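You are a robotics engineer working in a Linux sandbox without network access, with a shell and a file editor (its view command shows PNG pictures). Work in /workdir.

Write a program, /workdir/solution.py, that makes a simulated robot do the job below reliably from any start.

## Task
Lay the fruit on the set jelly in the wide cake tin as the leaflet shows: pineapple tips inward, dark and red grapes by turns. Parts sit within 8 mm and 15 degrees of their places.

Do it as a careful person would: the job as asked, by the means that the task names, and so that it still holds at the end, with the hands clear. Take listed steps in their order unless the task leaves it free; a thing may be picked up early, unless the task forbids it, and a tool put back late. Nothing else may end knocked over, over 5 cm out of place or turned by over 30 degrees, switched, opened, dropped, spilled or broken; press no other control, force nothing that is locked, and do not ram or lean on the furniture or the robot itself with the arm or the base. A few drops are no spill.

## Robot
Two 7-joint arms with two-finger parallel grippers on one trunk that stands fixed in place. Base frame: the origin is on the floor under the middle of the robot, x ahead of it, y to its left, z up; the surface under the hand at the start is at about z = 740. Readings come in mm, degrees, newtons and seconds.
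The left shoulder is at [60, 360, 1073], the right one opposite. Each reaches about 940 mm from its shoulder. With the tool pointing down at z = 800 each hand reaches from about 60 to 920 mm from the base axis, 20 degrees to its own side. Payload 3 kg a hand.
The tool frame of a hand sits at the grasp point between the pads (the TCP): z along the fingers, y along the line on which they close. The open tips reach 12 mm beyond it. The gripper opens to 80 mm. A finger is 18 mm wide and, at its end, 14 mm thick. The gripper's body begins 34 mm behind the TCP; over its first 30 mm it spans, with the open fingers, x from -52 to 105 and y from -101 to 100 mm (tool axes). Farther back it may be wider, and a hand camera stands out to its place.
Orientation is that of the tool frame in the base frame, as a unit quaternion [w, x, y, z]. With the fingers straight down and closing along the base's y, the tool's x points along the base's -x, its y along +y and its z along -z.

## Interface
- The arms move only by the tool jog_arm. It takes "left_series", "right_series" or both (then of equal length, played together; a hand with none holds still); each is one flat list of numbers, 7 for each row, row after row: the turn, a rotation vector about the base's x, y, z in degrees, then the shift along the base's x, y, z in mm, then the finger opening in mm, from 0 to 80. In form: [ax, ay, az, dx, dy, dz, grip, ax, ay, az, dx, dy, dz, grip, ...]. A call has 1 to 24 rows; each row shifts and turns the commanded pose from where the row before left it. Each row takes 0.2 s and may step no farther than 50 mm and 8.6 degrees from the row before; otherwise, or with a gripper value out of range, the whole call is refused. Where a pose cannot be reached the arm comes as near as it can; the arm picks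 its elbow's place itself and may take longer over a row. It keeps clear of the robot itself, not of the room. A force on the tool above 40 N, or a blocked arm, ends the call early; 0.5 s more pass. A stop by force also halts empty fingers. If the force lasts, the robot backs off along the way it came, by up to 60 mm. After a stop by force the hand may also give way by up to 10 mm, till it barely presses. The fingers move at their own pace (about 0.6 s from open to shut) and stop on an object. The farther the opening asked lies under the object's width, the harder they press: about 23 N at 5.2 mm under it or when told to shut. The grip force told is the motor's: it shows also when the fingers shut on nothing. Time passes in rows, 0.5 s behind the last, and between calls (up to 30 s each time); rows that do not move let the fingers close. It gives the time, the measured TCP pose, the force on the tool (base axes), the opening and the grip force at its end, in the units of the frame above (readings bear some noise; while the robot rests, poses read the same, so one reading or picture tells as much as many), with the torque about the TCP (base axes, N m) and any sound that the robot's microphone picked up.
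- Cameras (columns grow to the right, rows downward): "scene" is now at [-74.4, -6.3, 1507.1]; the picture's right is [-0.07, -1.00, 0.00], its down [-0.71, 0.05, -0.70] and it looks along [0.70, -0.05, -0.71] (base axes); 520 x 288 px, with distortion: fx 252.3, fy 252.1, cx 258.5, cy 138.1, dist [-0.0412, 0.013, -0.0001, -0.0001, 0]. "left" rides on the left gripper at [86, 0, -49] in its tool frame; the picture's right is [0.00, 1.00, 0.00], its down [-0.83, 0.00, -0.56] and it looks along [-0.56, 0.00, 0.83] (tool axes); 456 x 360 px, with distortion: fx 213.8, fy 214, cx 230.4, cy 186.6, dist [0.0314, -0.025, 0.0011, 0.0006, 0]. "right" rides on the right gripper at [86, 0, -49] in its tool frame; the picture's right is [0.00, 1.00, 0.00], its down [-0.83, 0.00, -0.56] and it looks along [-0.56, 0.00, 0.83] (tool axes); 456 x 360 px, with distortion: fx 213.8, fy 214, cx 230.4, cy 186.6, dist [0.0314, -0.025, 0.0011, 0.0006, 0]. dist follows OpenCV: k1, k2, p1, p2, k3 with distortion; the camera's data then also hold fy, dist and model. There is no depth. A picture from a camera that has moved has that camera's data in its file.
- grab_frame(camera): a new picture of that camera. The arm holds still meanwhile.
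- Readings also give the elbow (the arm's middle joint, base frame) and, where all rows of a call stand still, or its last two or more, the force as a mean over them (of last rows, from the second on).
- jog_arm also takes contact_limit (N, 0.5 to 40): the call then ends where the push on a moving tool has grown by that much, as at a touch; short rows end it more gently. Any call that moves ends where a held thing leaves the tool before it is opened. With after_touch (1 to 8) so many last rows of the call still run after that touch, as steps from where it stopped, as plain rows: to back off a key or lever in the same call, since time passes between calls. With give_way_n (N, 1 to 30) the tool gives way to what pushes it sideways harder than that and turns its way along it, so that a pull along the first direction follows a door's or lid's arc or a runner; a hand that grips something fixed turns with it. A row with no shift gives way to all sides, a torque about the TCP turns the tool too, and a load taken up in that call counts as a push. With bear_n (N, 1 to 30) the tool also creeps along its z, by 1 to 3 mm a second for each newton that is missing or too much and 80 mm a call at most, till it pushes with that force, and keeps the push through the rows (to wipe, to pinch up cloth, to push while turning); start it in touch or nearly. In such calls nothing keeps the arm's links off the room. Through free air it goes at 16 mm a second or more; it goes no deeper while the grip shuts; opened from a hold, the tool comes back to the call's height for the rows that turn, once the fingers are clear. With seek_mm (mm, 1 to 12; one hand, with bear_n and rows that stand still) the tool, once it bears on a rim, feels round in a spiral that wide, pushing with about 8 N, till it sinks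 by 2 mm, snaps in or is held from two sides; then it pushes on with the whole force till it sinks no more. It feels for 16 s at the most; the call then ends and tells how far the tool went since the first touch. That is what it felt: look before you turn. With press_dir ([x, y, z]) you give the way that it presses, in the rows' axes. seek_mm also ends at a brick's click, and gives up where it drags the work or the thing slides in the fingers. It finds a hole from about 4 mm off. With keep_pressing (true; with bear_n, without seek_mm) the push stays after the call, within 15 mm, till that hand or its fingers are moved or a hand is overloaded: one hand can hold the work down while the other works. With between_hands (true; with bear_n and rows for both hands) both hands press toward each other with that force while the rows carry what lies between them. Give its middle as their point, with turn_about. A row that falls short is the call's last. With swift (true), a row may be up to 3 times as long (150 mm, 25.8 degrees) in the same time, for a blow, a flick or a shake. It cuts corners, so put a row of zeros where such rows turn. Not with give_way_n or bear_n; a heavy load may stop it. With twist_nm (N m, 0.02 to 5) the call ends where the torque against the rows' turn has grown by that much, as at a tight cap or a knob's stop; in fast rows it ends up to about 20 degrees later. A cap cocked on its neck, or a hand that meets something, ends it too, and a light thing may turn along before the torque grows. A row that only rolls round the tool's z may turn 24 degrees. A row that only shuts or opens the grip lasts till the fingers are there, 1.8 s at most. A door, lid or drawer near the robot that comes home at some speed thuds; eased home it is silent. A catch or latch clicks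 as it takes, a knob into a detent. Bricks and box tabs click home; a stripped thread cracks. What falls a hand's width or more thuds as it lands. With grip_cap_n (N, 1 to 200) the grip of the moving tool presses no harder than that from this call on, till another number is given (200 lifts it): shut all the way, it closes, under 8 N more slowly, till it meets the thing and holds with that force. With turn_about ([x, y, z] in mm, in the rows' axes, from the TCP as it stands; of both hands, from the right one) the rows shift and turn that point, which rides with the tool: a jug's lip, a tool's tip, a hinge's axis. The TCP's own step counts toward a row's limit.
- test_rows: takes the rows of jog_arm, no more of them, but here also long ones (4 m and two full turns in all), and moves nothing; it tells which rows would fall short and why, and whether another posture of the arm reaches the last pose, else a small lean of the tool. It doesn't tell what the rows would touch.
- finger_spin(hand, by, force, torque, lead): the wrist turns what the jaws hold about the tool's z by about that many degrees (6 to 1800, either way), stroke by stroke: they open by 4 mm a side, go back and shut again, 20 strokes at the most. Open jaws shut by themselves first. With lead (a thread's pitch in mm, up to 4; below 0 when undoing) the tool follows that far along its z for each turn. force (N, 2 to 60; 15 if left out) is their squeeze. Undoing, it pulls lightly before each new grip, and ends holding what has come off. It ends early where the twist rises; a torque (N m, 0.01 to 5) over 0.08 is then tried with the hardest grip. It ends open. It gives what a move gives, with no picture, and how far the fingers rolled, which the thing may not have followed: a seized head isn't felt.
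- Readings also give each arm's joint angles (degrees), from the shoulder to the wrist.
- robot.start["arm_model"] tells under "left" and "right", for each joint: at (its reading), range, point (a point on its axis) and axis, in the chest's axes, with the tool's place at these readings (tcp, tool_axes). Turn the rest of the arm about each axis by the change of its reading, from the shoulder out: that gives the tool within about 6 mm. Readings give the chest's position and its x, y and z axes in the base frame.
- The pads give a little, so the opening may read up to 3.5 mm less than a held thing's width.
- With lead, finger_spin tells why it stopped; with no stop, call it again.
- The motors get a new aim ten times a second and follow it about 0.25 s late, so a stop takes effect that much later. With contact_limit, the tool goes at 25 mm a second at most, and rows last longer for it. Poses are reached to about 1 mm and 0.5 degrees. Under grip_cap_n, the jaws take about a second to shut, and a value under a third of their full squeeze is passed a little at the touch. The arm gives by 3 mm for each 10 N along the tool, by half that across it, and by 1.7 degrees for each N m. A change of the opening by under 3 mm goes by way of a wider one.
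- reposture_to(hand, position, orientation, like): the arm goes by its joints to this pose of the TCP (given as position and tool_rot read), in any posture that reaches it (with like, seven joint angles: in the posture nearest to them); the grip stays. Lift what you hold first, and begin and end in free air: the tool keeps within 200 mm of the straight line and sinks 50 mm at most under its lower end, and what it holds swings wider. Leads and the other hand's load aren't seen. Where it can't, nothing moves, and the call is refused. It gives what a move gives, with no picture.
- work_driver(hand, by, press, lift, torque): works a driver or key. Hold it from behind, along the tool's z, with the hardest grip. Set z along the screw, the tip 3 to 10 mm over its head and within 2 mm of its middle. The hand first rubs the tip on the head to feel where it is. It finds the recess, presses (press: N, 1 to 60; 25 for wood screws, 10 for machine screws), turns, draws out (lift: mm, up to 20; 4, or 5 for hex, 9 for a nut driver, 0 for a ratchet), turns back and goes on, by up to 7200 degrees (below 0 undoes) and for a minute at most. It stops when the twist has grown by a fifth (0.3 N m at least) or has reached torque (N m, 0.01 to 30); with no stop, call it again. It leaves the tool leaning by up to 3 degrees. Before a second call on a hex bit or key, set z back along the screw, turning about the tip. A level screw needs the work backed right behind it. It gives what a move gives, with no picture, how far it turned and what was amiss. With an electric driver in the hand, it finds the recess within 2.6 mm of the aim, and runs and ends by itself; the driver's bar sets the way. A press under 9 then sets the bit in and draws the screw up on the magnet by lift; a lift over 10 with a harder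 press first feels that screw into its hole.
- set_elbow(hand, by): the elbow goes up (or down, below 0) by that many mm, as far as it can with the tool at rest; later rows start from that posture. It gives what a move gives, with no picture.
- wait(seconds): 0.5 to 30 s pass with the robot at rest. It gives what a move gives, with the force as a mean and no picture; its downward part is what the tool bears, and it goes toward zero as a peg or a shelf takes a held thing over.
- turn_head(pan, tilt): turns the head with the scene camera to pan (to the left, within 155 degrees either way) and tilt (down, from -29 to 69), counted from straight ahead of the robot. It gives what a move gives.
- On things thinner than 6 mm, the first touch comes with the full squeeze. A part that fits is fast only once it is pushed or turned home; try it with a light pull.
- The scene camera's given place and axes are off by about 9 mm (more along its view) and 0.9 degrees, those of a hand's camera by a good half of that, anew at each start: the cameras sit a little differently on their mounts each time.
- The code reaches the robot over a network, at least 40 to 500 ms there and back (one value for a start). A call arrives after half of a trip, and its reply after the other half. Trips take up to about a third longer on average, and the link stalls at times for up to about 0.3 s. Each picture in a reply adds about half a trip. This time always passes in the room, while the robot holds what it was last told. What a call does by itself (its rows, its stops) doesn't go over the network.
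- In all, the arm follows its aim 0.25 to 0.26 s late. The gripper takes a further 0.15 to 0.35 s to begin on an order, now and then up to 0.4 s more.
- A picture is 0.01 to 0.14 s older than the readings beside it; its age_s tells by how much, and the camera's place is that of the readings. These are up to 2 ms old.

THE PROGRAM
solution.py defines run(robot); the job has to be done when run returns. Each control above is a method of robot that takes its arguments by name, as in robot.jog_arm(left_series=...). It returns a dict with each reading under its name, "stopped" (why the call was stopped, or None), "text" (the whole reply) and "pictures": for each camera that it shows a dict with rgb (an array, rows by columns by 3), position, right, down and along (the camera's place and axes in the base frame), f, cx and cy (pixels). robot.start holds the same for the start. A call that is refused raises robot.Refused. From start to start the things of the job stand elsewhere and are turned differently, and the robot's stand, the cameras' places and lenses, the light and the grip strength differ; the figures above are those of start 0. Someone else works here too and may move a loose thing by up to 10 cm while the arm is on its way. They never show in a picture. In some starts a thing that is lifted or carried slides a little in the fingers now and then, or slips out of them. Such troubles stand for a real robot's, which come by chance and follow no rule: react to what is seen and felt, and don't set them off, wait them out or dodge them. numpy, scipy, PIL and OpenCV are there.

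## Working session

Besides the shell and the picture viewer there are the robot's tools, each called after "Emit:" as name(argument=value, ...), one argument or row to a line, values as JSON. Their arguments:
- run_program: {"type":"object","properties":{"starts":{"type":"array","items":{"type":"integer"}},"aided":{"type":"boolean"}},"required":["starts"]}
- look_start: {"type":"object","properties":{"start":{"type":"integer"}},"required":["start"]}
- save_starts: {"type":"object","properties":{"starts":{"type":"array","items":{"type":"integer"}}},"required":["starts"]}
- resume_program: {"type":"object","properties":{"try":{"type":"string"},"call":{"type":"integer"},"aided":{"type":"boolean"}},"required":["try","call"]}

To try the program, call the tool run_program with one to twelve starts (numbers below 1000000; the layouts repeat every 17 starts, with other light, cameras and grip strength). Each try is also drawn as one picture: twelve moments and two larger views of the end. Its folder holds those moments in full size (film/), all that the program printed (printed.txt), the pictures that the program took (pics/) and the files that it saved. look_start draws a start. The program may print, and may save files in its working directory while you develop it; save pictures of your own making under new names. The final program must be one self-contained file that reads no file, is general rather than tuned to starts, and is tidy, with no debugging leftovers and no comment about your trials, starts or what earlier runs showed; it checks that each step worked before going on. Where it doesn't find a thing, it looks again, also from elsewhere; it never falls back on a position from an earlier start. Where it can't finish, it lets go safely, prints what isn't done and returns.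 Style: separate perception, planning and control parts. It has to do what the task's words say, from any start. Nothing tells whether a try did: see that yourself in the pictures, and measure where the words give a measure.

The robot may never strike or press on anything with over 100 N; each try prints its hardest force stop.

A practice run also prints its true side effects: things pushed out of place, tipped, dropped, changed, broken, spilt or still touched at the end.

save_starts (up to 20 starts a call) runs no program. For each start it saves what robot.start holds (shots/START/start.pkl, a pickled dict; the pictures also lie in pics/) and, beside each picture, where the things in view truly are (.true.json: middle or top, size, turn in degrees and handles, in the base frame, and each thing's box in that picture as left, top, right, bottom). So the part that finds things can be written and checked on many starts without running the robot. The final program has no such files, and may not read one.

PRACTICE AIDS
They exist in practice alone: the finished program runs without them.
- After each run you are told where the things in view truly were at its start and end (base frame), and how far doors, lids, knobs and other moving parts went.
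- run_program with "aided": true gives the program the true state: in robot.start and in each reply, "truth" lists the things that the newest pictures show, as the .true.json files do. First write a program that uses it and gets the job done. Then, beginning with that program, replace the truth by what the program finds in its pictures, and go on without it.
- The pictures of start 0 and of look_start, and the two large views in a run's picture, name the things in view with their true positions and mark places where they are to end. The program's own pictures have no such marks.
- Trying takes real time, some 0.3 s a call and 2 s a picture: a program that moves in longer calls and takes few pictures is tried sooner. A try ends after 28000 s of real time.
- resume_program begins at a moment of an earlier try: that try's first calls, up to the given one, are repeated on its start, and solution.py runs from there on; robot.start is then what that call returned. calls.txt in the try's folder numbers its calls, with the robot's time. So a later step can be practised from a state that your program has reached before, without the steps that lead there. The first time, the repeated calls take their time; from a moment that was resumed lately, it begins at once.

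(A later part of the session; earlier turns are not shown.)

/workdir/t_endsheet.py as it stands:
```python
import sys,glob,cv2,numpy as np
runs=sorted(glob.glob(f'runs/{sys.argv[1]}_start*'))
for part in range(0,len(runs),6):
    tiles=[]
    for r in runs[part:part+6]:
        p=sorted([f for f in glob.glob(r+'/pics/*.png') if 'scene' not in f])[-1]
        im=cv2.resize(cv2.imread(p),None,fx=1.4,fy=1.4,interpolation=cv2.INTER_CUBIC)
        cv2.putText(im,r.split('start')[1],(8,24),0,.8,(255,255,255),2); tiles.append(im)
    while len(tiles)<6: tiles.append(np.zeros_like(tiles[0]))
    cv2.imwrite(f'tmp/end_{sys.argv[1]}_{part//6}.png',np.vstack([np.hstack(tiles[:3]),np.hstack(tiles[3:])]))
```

Emit:
run_program(
  starts=[2018,2019,2020,2021,2022],
)

```text
start 2018: the program ran to its end; ended at 990 s after 590 calls; force stops 0; side effects: none; picture: runs/036_start2018/film.png
truly, at the start (base frame, mm): wide cake tin middle [655.0, 194.0, 759.0], turned -93.0 degrees; pineapple wedge middle [676.0, 413.0, 751.0], turned -173.0 degrees; kiwi round middle [632.0, -122.0, 750.0], turned 42.0 degrees; pineapple wedge middle [869.0, 535.0, 747.0], turned -53.0 degrees; kiwi round middle [554.0, -152.0, 750.0], turned -83.0 degrees; pineapple wedge middle [504.0, 469.0, 747.0], turned -102.0 degrees; kiwi round middle [755.0, -78.0, 750.0], turned -153.0 degrees; pineapple wedge middle [739.0, 406.0, 751.0], turned 81.0 degrees; kiwi round middle [852.0, -76.0, 746.0], turned 89.0 degrees; pineapple wedge middle [495.0, 611.0, 747.0], turned 45.0 degrees; kiwi round middle [448.0, -127.0, 746.0], turned 92.0 degrees; pineapple wedge middle [621.0, 639.0, 747.0], turned -45.0 degrees; kiwi round middle [779.0, -259.0, 746.0], turned -128.0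 degrees; dark grape half middle [405.0, 329.0, 748.0], turned -15.0 degrees; red grape half middle [726.0, -156.0, 752.0], turned 175.0 degrees; dark grape half middle [751.0, 474.0, 752.0], turned -107.0 degrees
truly, at the end (base frame, mm): wide cake tin middle [654.0, 192.0, 759.0], turned -93.0 degrees; pineapple wedge middle [693.0, 128.0, 763.0], turned -61.0 degrees; kiwi round middle [653.0, 265.0, 762.0], turned 12.0 degrees; pineapple wedge middle [579.0, 193.0, 763.0], turned 179.0 degrees; kiwi round middle [717.0, 229.0, 762.0], turned -142.0 degrees; pineapple wedge middle [617.0, 126.0, 763.0], turned -122.0 degrees; kiwi round middle [592.0, 156.0, 762.0], turned -94.0 degrees; pineapple wedge middle [618.0, 258.0, 763.0], turned 120.0 degrees; kiwi round middle [716.0, 157.0, 762.0], turned 119.0 degrees; pineapple wedge middle [692.0, 257.0, 763.0], turned 61.0 degrees; kiwi round middle [656.0, 119.0, 762.0], turned 32.0 degrees; pineapple wedge middle [729.0, 192.0, 763.0], turned 0.0 degrees; kiwi round middle [592.0, 230.0, 762.0], turned 172.0 degrees; dark grape half middle [655.0, 120.0, 776.0], turned -16.0 degrees; red grape half middle [593.0, 157.0, 776.0], turned -176.0 degrees; dark grape half middle [591.0, 228.0, 776.0], turned -56.0 degrees
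Looking again: the pineapple wedge has slipped out.
Looking again: it is not sure how the pineapple wedge lies.
Looking again: it is not sure how the pineapple wedge lies.
Looking again: the pineapple wedge has slipped out.
Looking again: the pineapple wedge does not show as expected.
The fruit lies in the tin as the leaflet shows.

start 2019: the program ran to its end; ended at 746 s after 460 calls; force stops 0; side effects: none; picture: runs/036_start2019/film.png
truly, at the start (base frame, mm): wide cake tin middle [698.0, 196.0, 759.0], turned -85.0 degrees; pineapple wedge middle [800.0, 654.0, 747.0], turned -142.0 degrees; kiwi round middle [726.0, -6.0, 750.0], turned -79.0 degrees; pineapple wedge middle [623.0, 429.0, 751.0], turned -132.0 degrees; kiwi round middle [637.0, 25.0, 750.0], turned 81.0 degrees; pineapple wedge middle [732.0, 396.0, 751.0], turned 6.0 degrees; kiwi round middle [515.0, 188.0, 746.0], turned 117.0 degrees; pineapple wedge middle [547.0, 586.0, 747.0], turned 17.0 degrees; kiwi round middle [456.0, -151.0, 746.0], turned 130.0 degrees; pineapple wedge middle [745.0, 529.0, 751.0], turned -130.0 degrees; kiwi round middle [687.0, -248.0, 746.0], turned 71.0 degrees; pineapple wedge middle [809.0, 408.0, 751.0], turned -8.0 degrees; kiwi round middle [790.0, -66.0, 750.0], turned -11.0 degrees; dark grape half middle [712.0, 627.0, 748.0], turned 172.0 degrees; red grape half middle [624.0, -164.0, 752.0], turned -28.0 degrees; dark grape half middle [513.0, 361.0, 748.0], turned -23.0 degrees
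truly, at the end (base frame, mm): wide cake tin middle [698.0, 196.0, 759.0], turned -85.0 degrees; pineapple wedge middle [659.0, 260.0, 763.0], turned 119.0 degrees; kiwi round middle [760.0, 233.0, 762.0], turned -28.0 degrees; pineapple wedge middle [624.0, 195.0, 763.0], turned 179.0 degrees; kiwi round middle [636.0, 161.0, 762.0], turned 81.0 degrees; pineapple wedge middle [735.0, 131.0, 763.0], turned -59.0 degrees; kiwi round middle [697.0, 123.0, 762.0], turned 116.0 degrees; pineapple wedge middle [737.0, 264.0, 763.0], turned 59.0 degrees; kiwi round middle [698.0, 267.0, 762.0], turned 180.0 degrees; pineapple wedge middle [659.0, 131.0, 763.0], turned -119.0 degrees; kiwi round middle [636.0, 231.0, 762.0], turned -69.0 degrees; pineapple wedge middle [774.0, 195.0, 763.0], turned 0.0 degrees; kiwi round middle [761.0, 162.0, 762.0], turned 10.0 degrees; dark grape half middle [759.0, 235.0, 776.0], turned -127.0 degrees; red grape half middle [698.0, 268.0, 776.0], turned -28.0 degrees; dark grape half middle [700.0, 125.0, 776.0], turned -22.0 degrees
Looking again: the pineapple wedge does not show as expected.
The fruit lies in the tin as the leaflet shows.

start 2020: the program ran to its end; ended at 783 s after 455 calls; force stops 0; side effects: none; picture: runs/036_start2020/film.png
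truly, at the start (base frame, mm): wide cake tin middle [600.0, 153.0, 759.0], turned -89.0 degrees; pineapple wedge middle [427.0, 381.0, 747.0], turned -111.0 degrees; kiwi round middle [587.0, -60.0, 750.0], turned -178.0 degrees; pineapple wedge middle [410.0, 448.0, 747.0], turned -92.0 degrees; kiwi round middle [488.0, -27.0, 746.0], turned 92.0 degrees; pineapple wedge middle [878.0, 575.0, 747.0], turned -89.0 degrees; kiwi round middle [868.0, -176.0, 746.0], turned -31.0 degrees; pineapple wedge middle [849.0, 444.0, 747.0], turned 33.0 degrees; kiwi round middle [650.0, -47.0, 750.0], turned -92.0 degrees; pineapple wedge middle [460.0, 512.0, 747.0], turned -146.0 degrees; kiwi round middle [727.0, -127.0, 750.0], turned -3.0 degrees; pineapple wedge middle [773.0, 426.0, 751.0], turned -180.0 degrees; kiwi round middle [642.0, -147.0, 750.0], turned -69.0 degrees; dark grape half middle [552.0, 377.0, 752.0], turned -106.0 degrees; red grape half middle [534.0, -199.0, 752.0], turned 108.0 degrees; red grape half middle [576.0, -207.0, 752.0], turned 141.0 degrees
truly, at the end (base frame, mm): wide cake tin middle [603.0, 152.0, 759.0], turned -89.0 degrees; pineapple wedge middle [527.0, 152.0, 763.0], turned 180.0 degrees; kiwi round middle [539.0, 186.0, 762.0], turned -119.0 degrees; pineapple wedge middle [566.0, 88.0, 763.0], turned -119.0 degrees; kiwi round middle [601.0, 224.0, 762.0], turned 92.0 degrees; pineapple wedge middle [677.0, 151.0, 763.0], turned -2.0 degrees; kiwi round middle [665.0, 189.0, 762.0], turned 59.0 degrees; pineapple wedge middle [640.0, 216.0, 763.0], turned 61.0 degrees; kiwi round middle [666.0, 117.0, 762.0], turned -92.0 degrees; pineapple wedge middle [640.0, 88.0, 763.0], turned -61.0 degrees; kiwi round middle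 [540.0, 116.0, 762.0], turned -64.0 degrees; pineapple wedge middle [565.0, 218.0, 763.0], turned 121.0 degrees; kiwi round middle [600.0, 80.0, 762.0], turned -69.0 degrees; dark grape half middle [602.0, 80.0, 776.0], turned -106.0 degrees; red grape half middle [604.0, 225.0, 776.0], turned 109.0 degrees; dark grape half middle [665.0, 187.0, 776.0], turned -23.0 degrees
Looking again: the kiwi round has slipped out.
The fruit lies in the tin as the leaflet shows.

start 2021: the program ran to its end; ended at 794 s after 468 calls; force stops 0; side effects: none; picture: runs/036_start2021/film.png
truly, at the start (base frame, mm): wide cake tin middle [660.0, 210.0, 759.0], turned -89.0 degrees; pineapple wedge middle [764.0, 539.0, 751.0], turned 67.0 degrees; kiwi round middle [690.0, -234.0, 746.0], turned 96.0 degrees; pineapple wedge middle [657.0, 483.0, 751.0], turned 80.0 degrees; kiwi round middle [497.0, -174.0, 746.0], turned -138.0 degrees; pineapple wedge middle [537.0, 633.0, 747.0], turned 121.0 degrees; kiwi round middle [418.0, 69.0, 746.0], turned 168.0 degrees; pineapple wedge middle [915.0, 529.0, 747.0], turned -144.0 degrees; kiwi round middle [739.0, -72.0, 750.0], turned -49.0 degrees; pineapple wedge middle [437.0, 378.0, 747.0], turned -6.0 degrees; kiwi round middle [620.0, -252.0, 746.0], turned -22.0 degrees; pineapple wedge middle [449.0, 261.0, 747.0], turned 174.0 degrees; kiwi round middle [591.0, -81.0, 750.0], turned 9.0 degrees; dark grape half middle [710.0, 475.0, 752.0], turned -10.0 degrees; red grape half middle [814.0, -112.0, 748.0], turned -70.0 degrees; dark grape half middle [788.0, 615.0, 748.0], turned -10.0 degrees
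truly, at the end (base frame, mm): wide cake tin middle [659.0, 209.0, 759.0], turned -89.0 degrees; pineapple wedge middle [697.0, 145.0, 763.0], turned -59.0 degrees; kiwi round middle [661.0, 136.0, 762.0], turned 96.0 degrees; pineapple wedge middle [697.0, 276.0, 763.0], turned 59.0 degrees; kiwi round middle [722.0, 246.0, 762.0], turned -79.0 degrees; pineapple wedge middle [622.0, 273.0, 763.0], turned 121.0 degrees; kiwi round middle [597.0, 247.0, 762.0], turned 168.0 degrees; pineapple wedge middle [623.0, 143.0, 763.0], turned -120.0 degrees; kiwi round middle [658.0, 281.0, 762.0], turned -49.0 degrees; pineapple wedge middle [735.0, 211.0, 763.0], turned 0.0 degrees; kiwi round middle [597.0, 172.0, 762.0], turned -52.0 degrees; pineapple wedge middle [584.0, 211.0, 763.0], turned -176.0 degrees; kiwi round middle [723.0, 175.0, 762.0], turned -20.0 degrees; dark grape half middle [659.0, 136.0, 776.0], turned -9.0 degrees; red grape half middle [595.0, 174.0, 776.0], turned -100.0 degrees; dark grape half middle [722.0, 244.0, 776.0], turned 40.0 degrees
Looking again: the pineapple wedge does not show as expected.
The fruit lies in the tin as the leaflet shows.

start 2022: the program ran to its end; ended at 830 s after 429 calls; force stops 0; side effects: none; picture: runs/036_start2022/film.png
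truly, at the start (base frame, mm): wide cake tin middle [628.0, 147.0, 759.0], turned -90.0 degrees; pineapple wedge middle [372.0, 395.0, 747.0], turned -67.0 degrees; kiwi round middle [553.0, -112.0, 750.0], turned 92.0 degrees; pineapple wedge middle [626.0, 364.0, 751.0], turned -138.0 degrees; kiwi round middle [683.0, -166.0, 750.0], turned -23.0 degrees; pineapple wedge middle [854.0, 437.0, 747.0], turned 71.0 degrees; kiwi round middle [677.0, -61.0, 750.0], turned 102.0 degrees; pineapple wedge middle [483.0, 337.0, 747.0], turned 123.0 degrees; kiwi round middle [452.0, 26.0, 746.0], turned 86.0 degrees; pineapple wedge middle [594.0, 601.0, 747.0], turned -120.0 degrees; kiwi round middle [662.0, -312.0, 746.0], turned 25.0 degrees; pineapple wedge middle [475.0, 403.0, 747.0], turned 145.0 degrees; kiwi round middle [391.0, -113.0, 746.0], turned -50.0 degrees; dark grape half middle [736.0, 398.0, 752.0], turned 61.0 degrees; red grape half middle [456.0, -89.0, 748.0], turned 50.0 degrees; dark grape half middle [554.0, 479.0, 752.0], turned 37.0 degrees
truly, at the end (base frame, mm): wide cake tin middle [629.0, 149.0, 759.0], turned -90.0 degrees; pineapple wedge middle [666.0, 84.0, 763.0], turned -60.0 degrees; kiwi round middle [629.0, 221.0, 762.0], turned 82.0 degrees; pineapple wedge middle [591.0, 83.0, 763.0], turned -121.0 degrees; kiwi round middle [693.0, 185.0, 762.0], turned 168.0 degrees; pineapple wedge middle [704.0, 147.0, 763.0], turned 0.0 degrees; kiwi round middle [568.0, 185.0, 762.0], turned 103.0 degrees; pineapple wedge middle [666.0, 212.0, 763.0], turned 60.0 degrees; kiwi round middle [629.0, 75.0, 762.0], turned 56.0 degrees; pineapple wedge middle [554.0, 151.0, 763.0], turned -179.0 degrees; kiwi round middle [568.0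, 112.0, 762.0], turned 115.0 degrees; pineapple wedge middle [592.0, 215.0, 763.0], turned 118.0 degrees; kiwi round middle [693.0, 113.0, 762.0], turned -20.0 degrees; dark grape half middle [567.0, 184.0, 776.0], turned 71.0 degrees; red grape half middle [628.0, 220.0, 776.0], turned 69.0 degrees; dark grape half middle [691.0, 186.0, 776.0], turned -23.0 degrees
The fruit lies in the tin as the leaflet shows.
```

```bash
cd /workdir; md5sum solution.py keep/solution_final_2315.py runs/034_start2006/solution.py runs/036_start2022/solution.py
python3 t_endsheet.py 036; OMP_NUM_THREADS=1 timeout 500 python3 t_endmeasure.py 036
echo; cat runs/034_*/printed.txt runs/036_*/printed.txt | sort | uniq -c | sort -rn
echo "tries with slips: $(grep -l 'slipped out' runs/034_*/printed.txt runs/036_*/printed.txt | wc -l)"; grep -nE "open\(|truth|pickle|imwrite|imread" solution.py
```

```text
6b883528b599b3ce308a0938ea8d2a35  solution.py
6b883528b599b3ce308a0938ea8d2a35  keep/solution_final_2315.py
6b883528b599b3ce308a0938ea8d2a35  runs/034_start2006/solution.py
6b883528b599b3ce308a0938ea8d2a35  runs/036_start2022/solution.py
2018 cal=ok table=740.1 tin=[654.1 192. ] s=0.28 | straw 2.5 wedge 2.1/2.4deg kiwi 2.4 dark 1.4 red 2.6 | least support 0.72
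2019 cal=ok table=740.4 tin=[697.9 195.4] s=0.29 | straw 1.6 wedge 3.3/1.4deg kiwi 2.4 dark 2.9 red 1.4 | least support 0.69
2020 cal=ok table=740.8 tin=[602.8 152.2] s=0.27 | straw 1.1 wedge 2.2/2.5deg kiwi 2.0 dark 1.6 red 1.0 | least support 0.63
2021 cal=ok table=740.5 tin=[658.8 208.9] s=0.24 | straw 1.8 wedge 1.9/5.1deg kiwi 2.2 dark 1.9 red 2.1 | least support 0.71
2022 cal=ok table=739.7 tin=[629.9 149.2] s=0.27 | straw 1.0 wedge 3.2/2.6deg kiwi 2.2 dark 1.9 red 2.1 | least support 0.72

     17 The fruit lies in the tin as the leaflet shows.
     17 Looking again: the pineapple wedge does not show as expected.
      6 Looking again: the pineapple wedge has slipped out.
      3 Looking again: the kiwi round has slipped out.
      3 Looking again: the fingers did not get the pineapple wedge.
      3 Looking again: it is not sure how the pineapple wedge lies.
      1 Looking again: the red grape half does not show as expected.
      1 Looking again: the kiwi round does not show as expected.
      1 Looking again: the dark grape half does not show as expected.
tries with slips: 4
```

View /workdir/tmp/end_036_0.png

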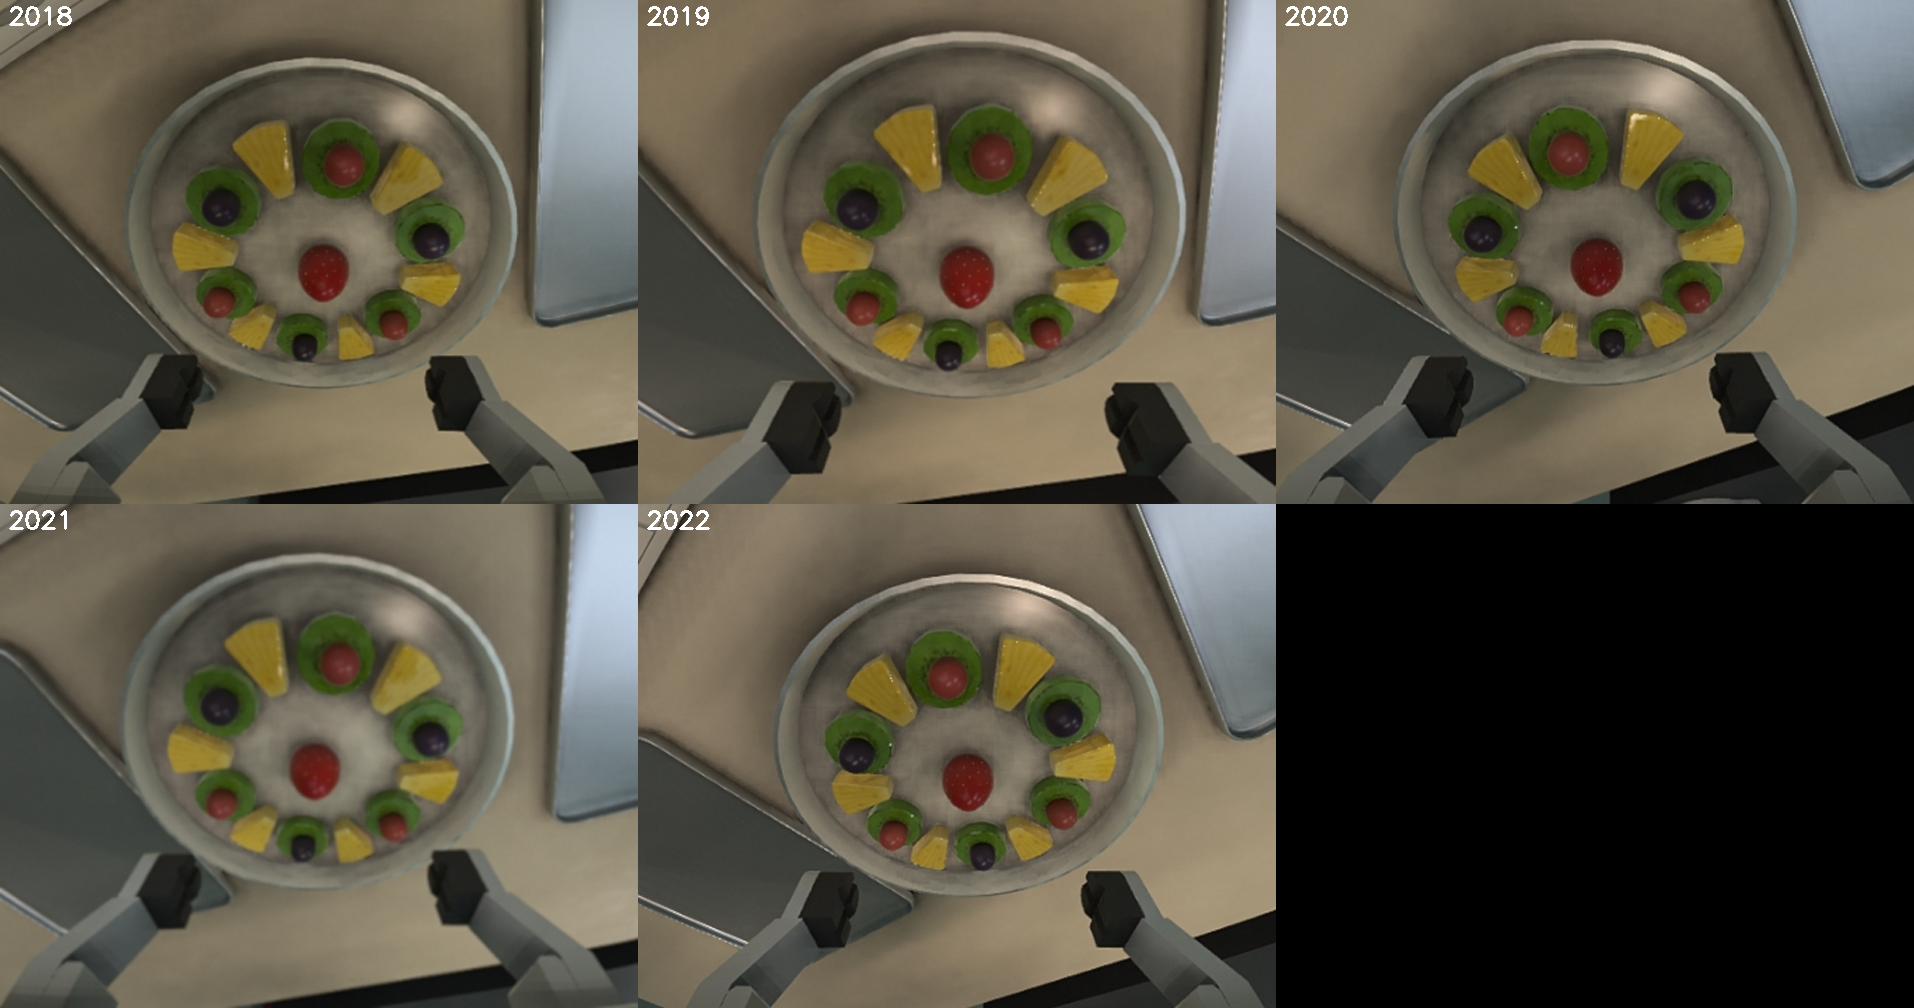

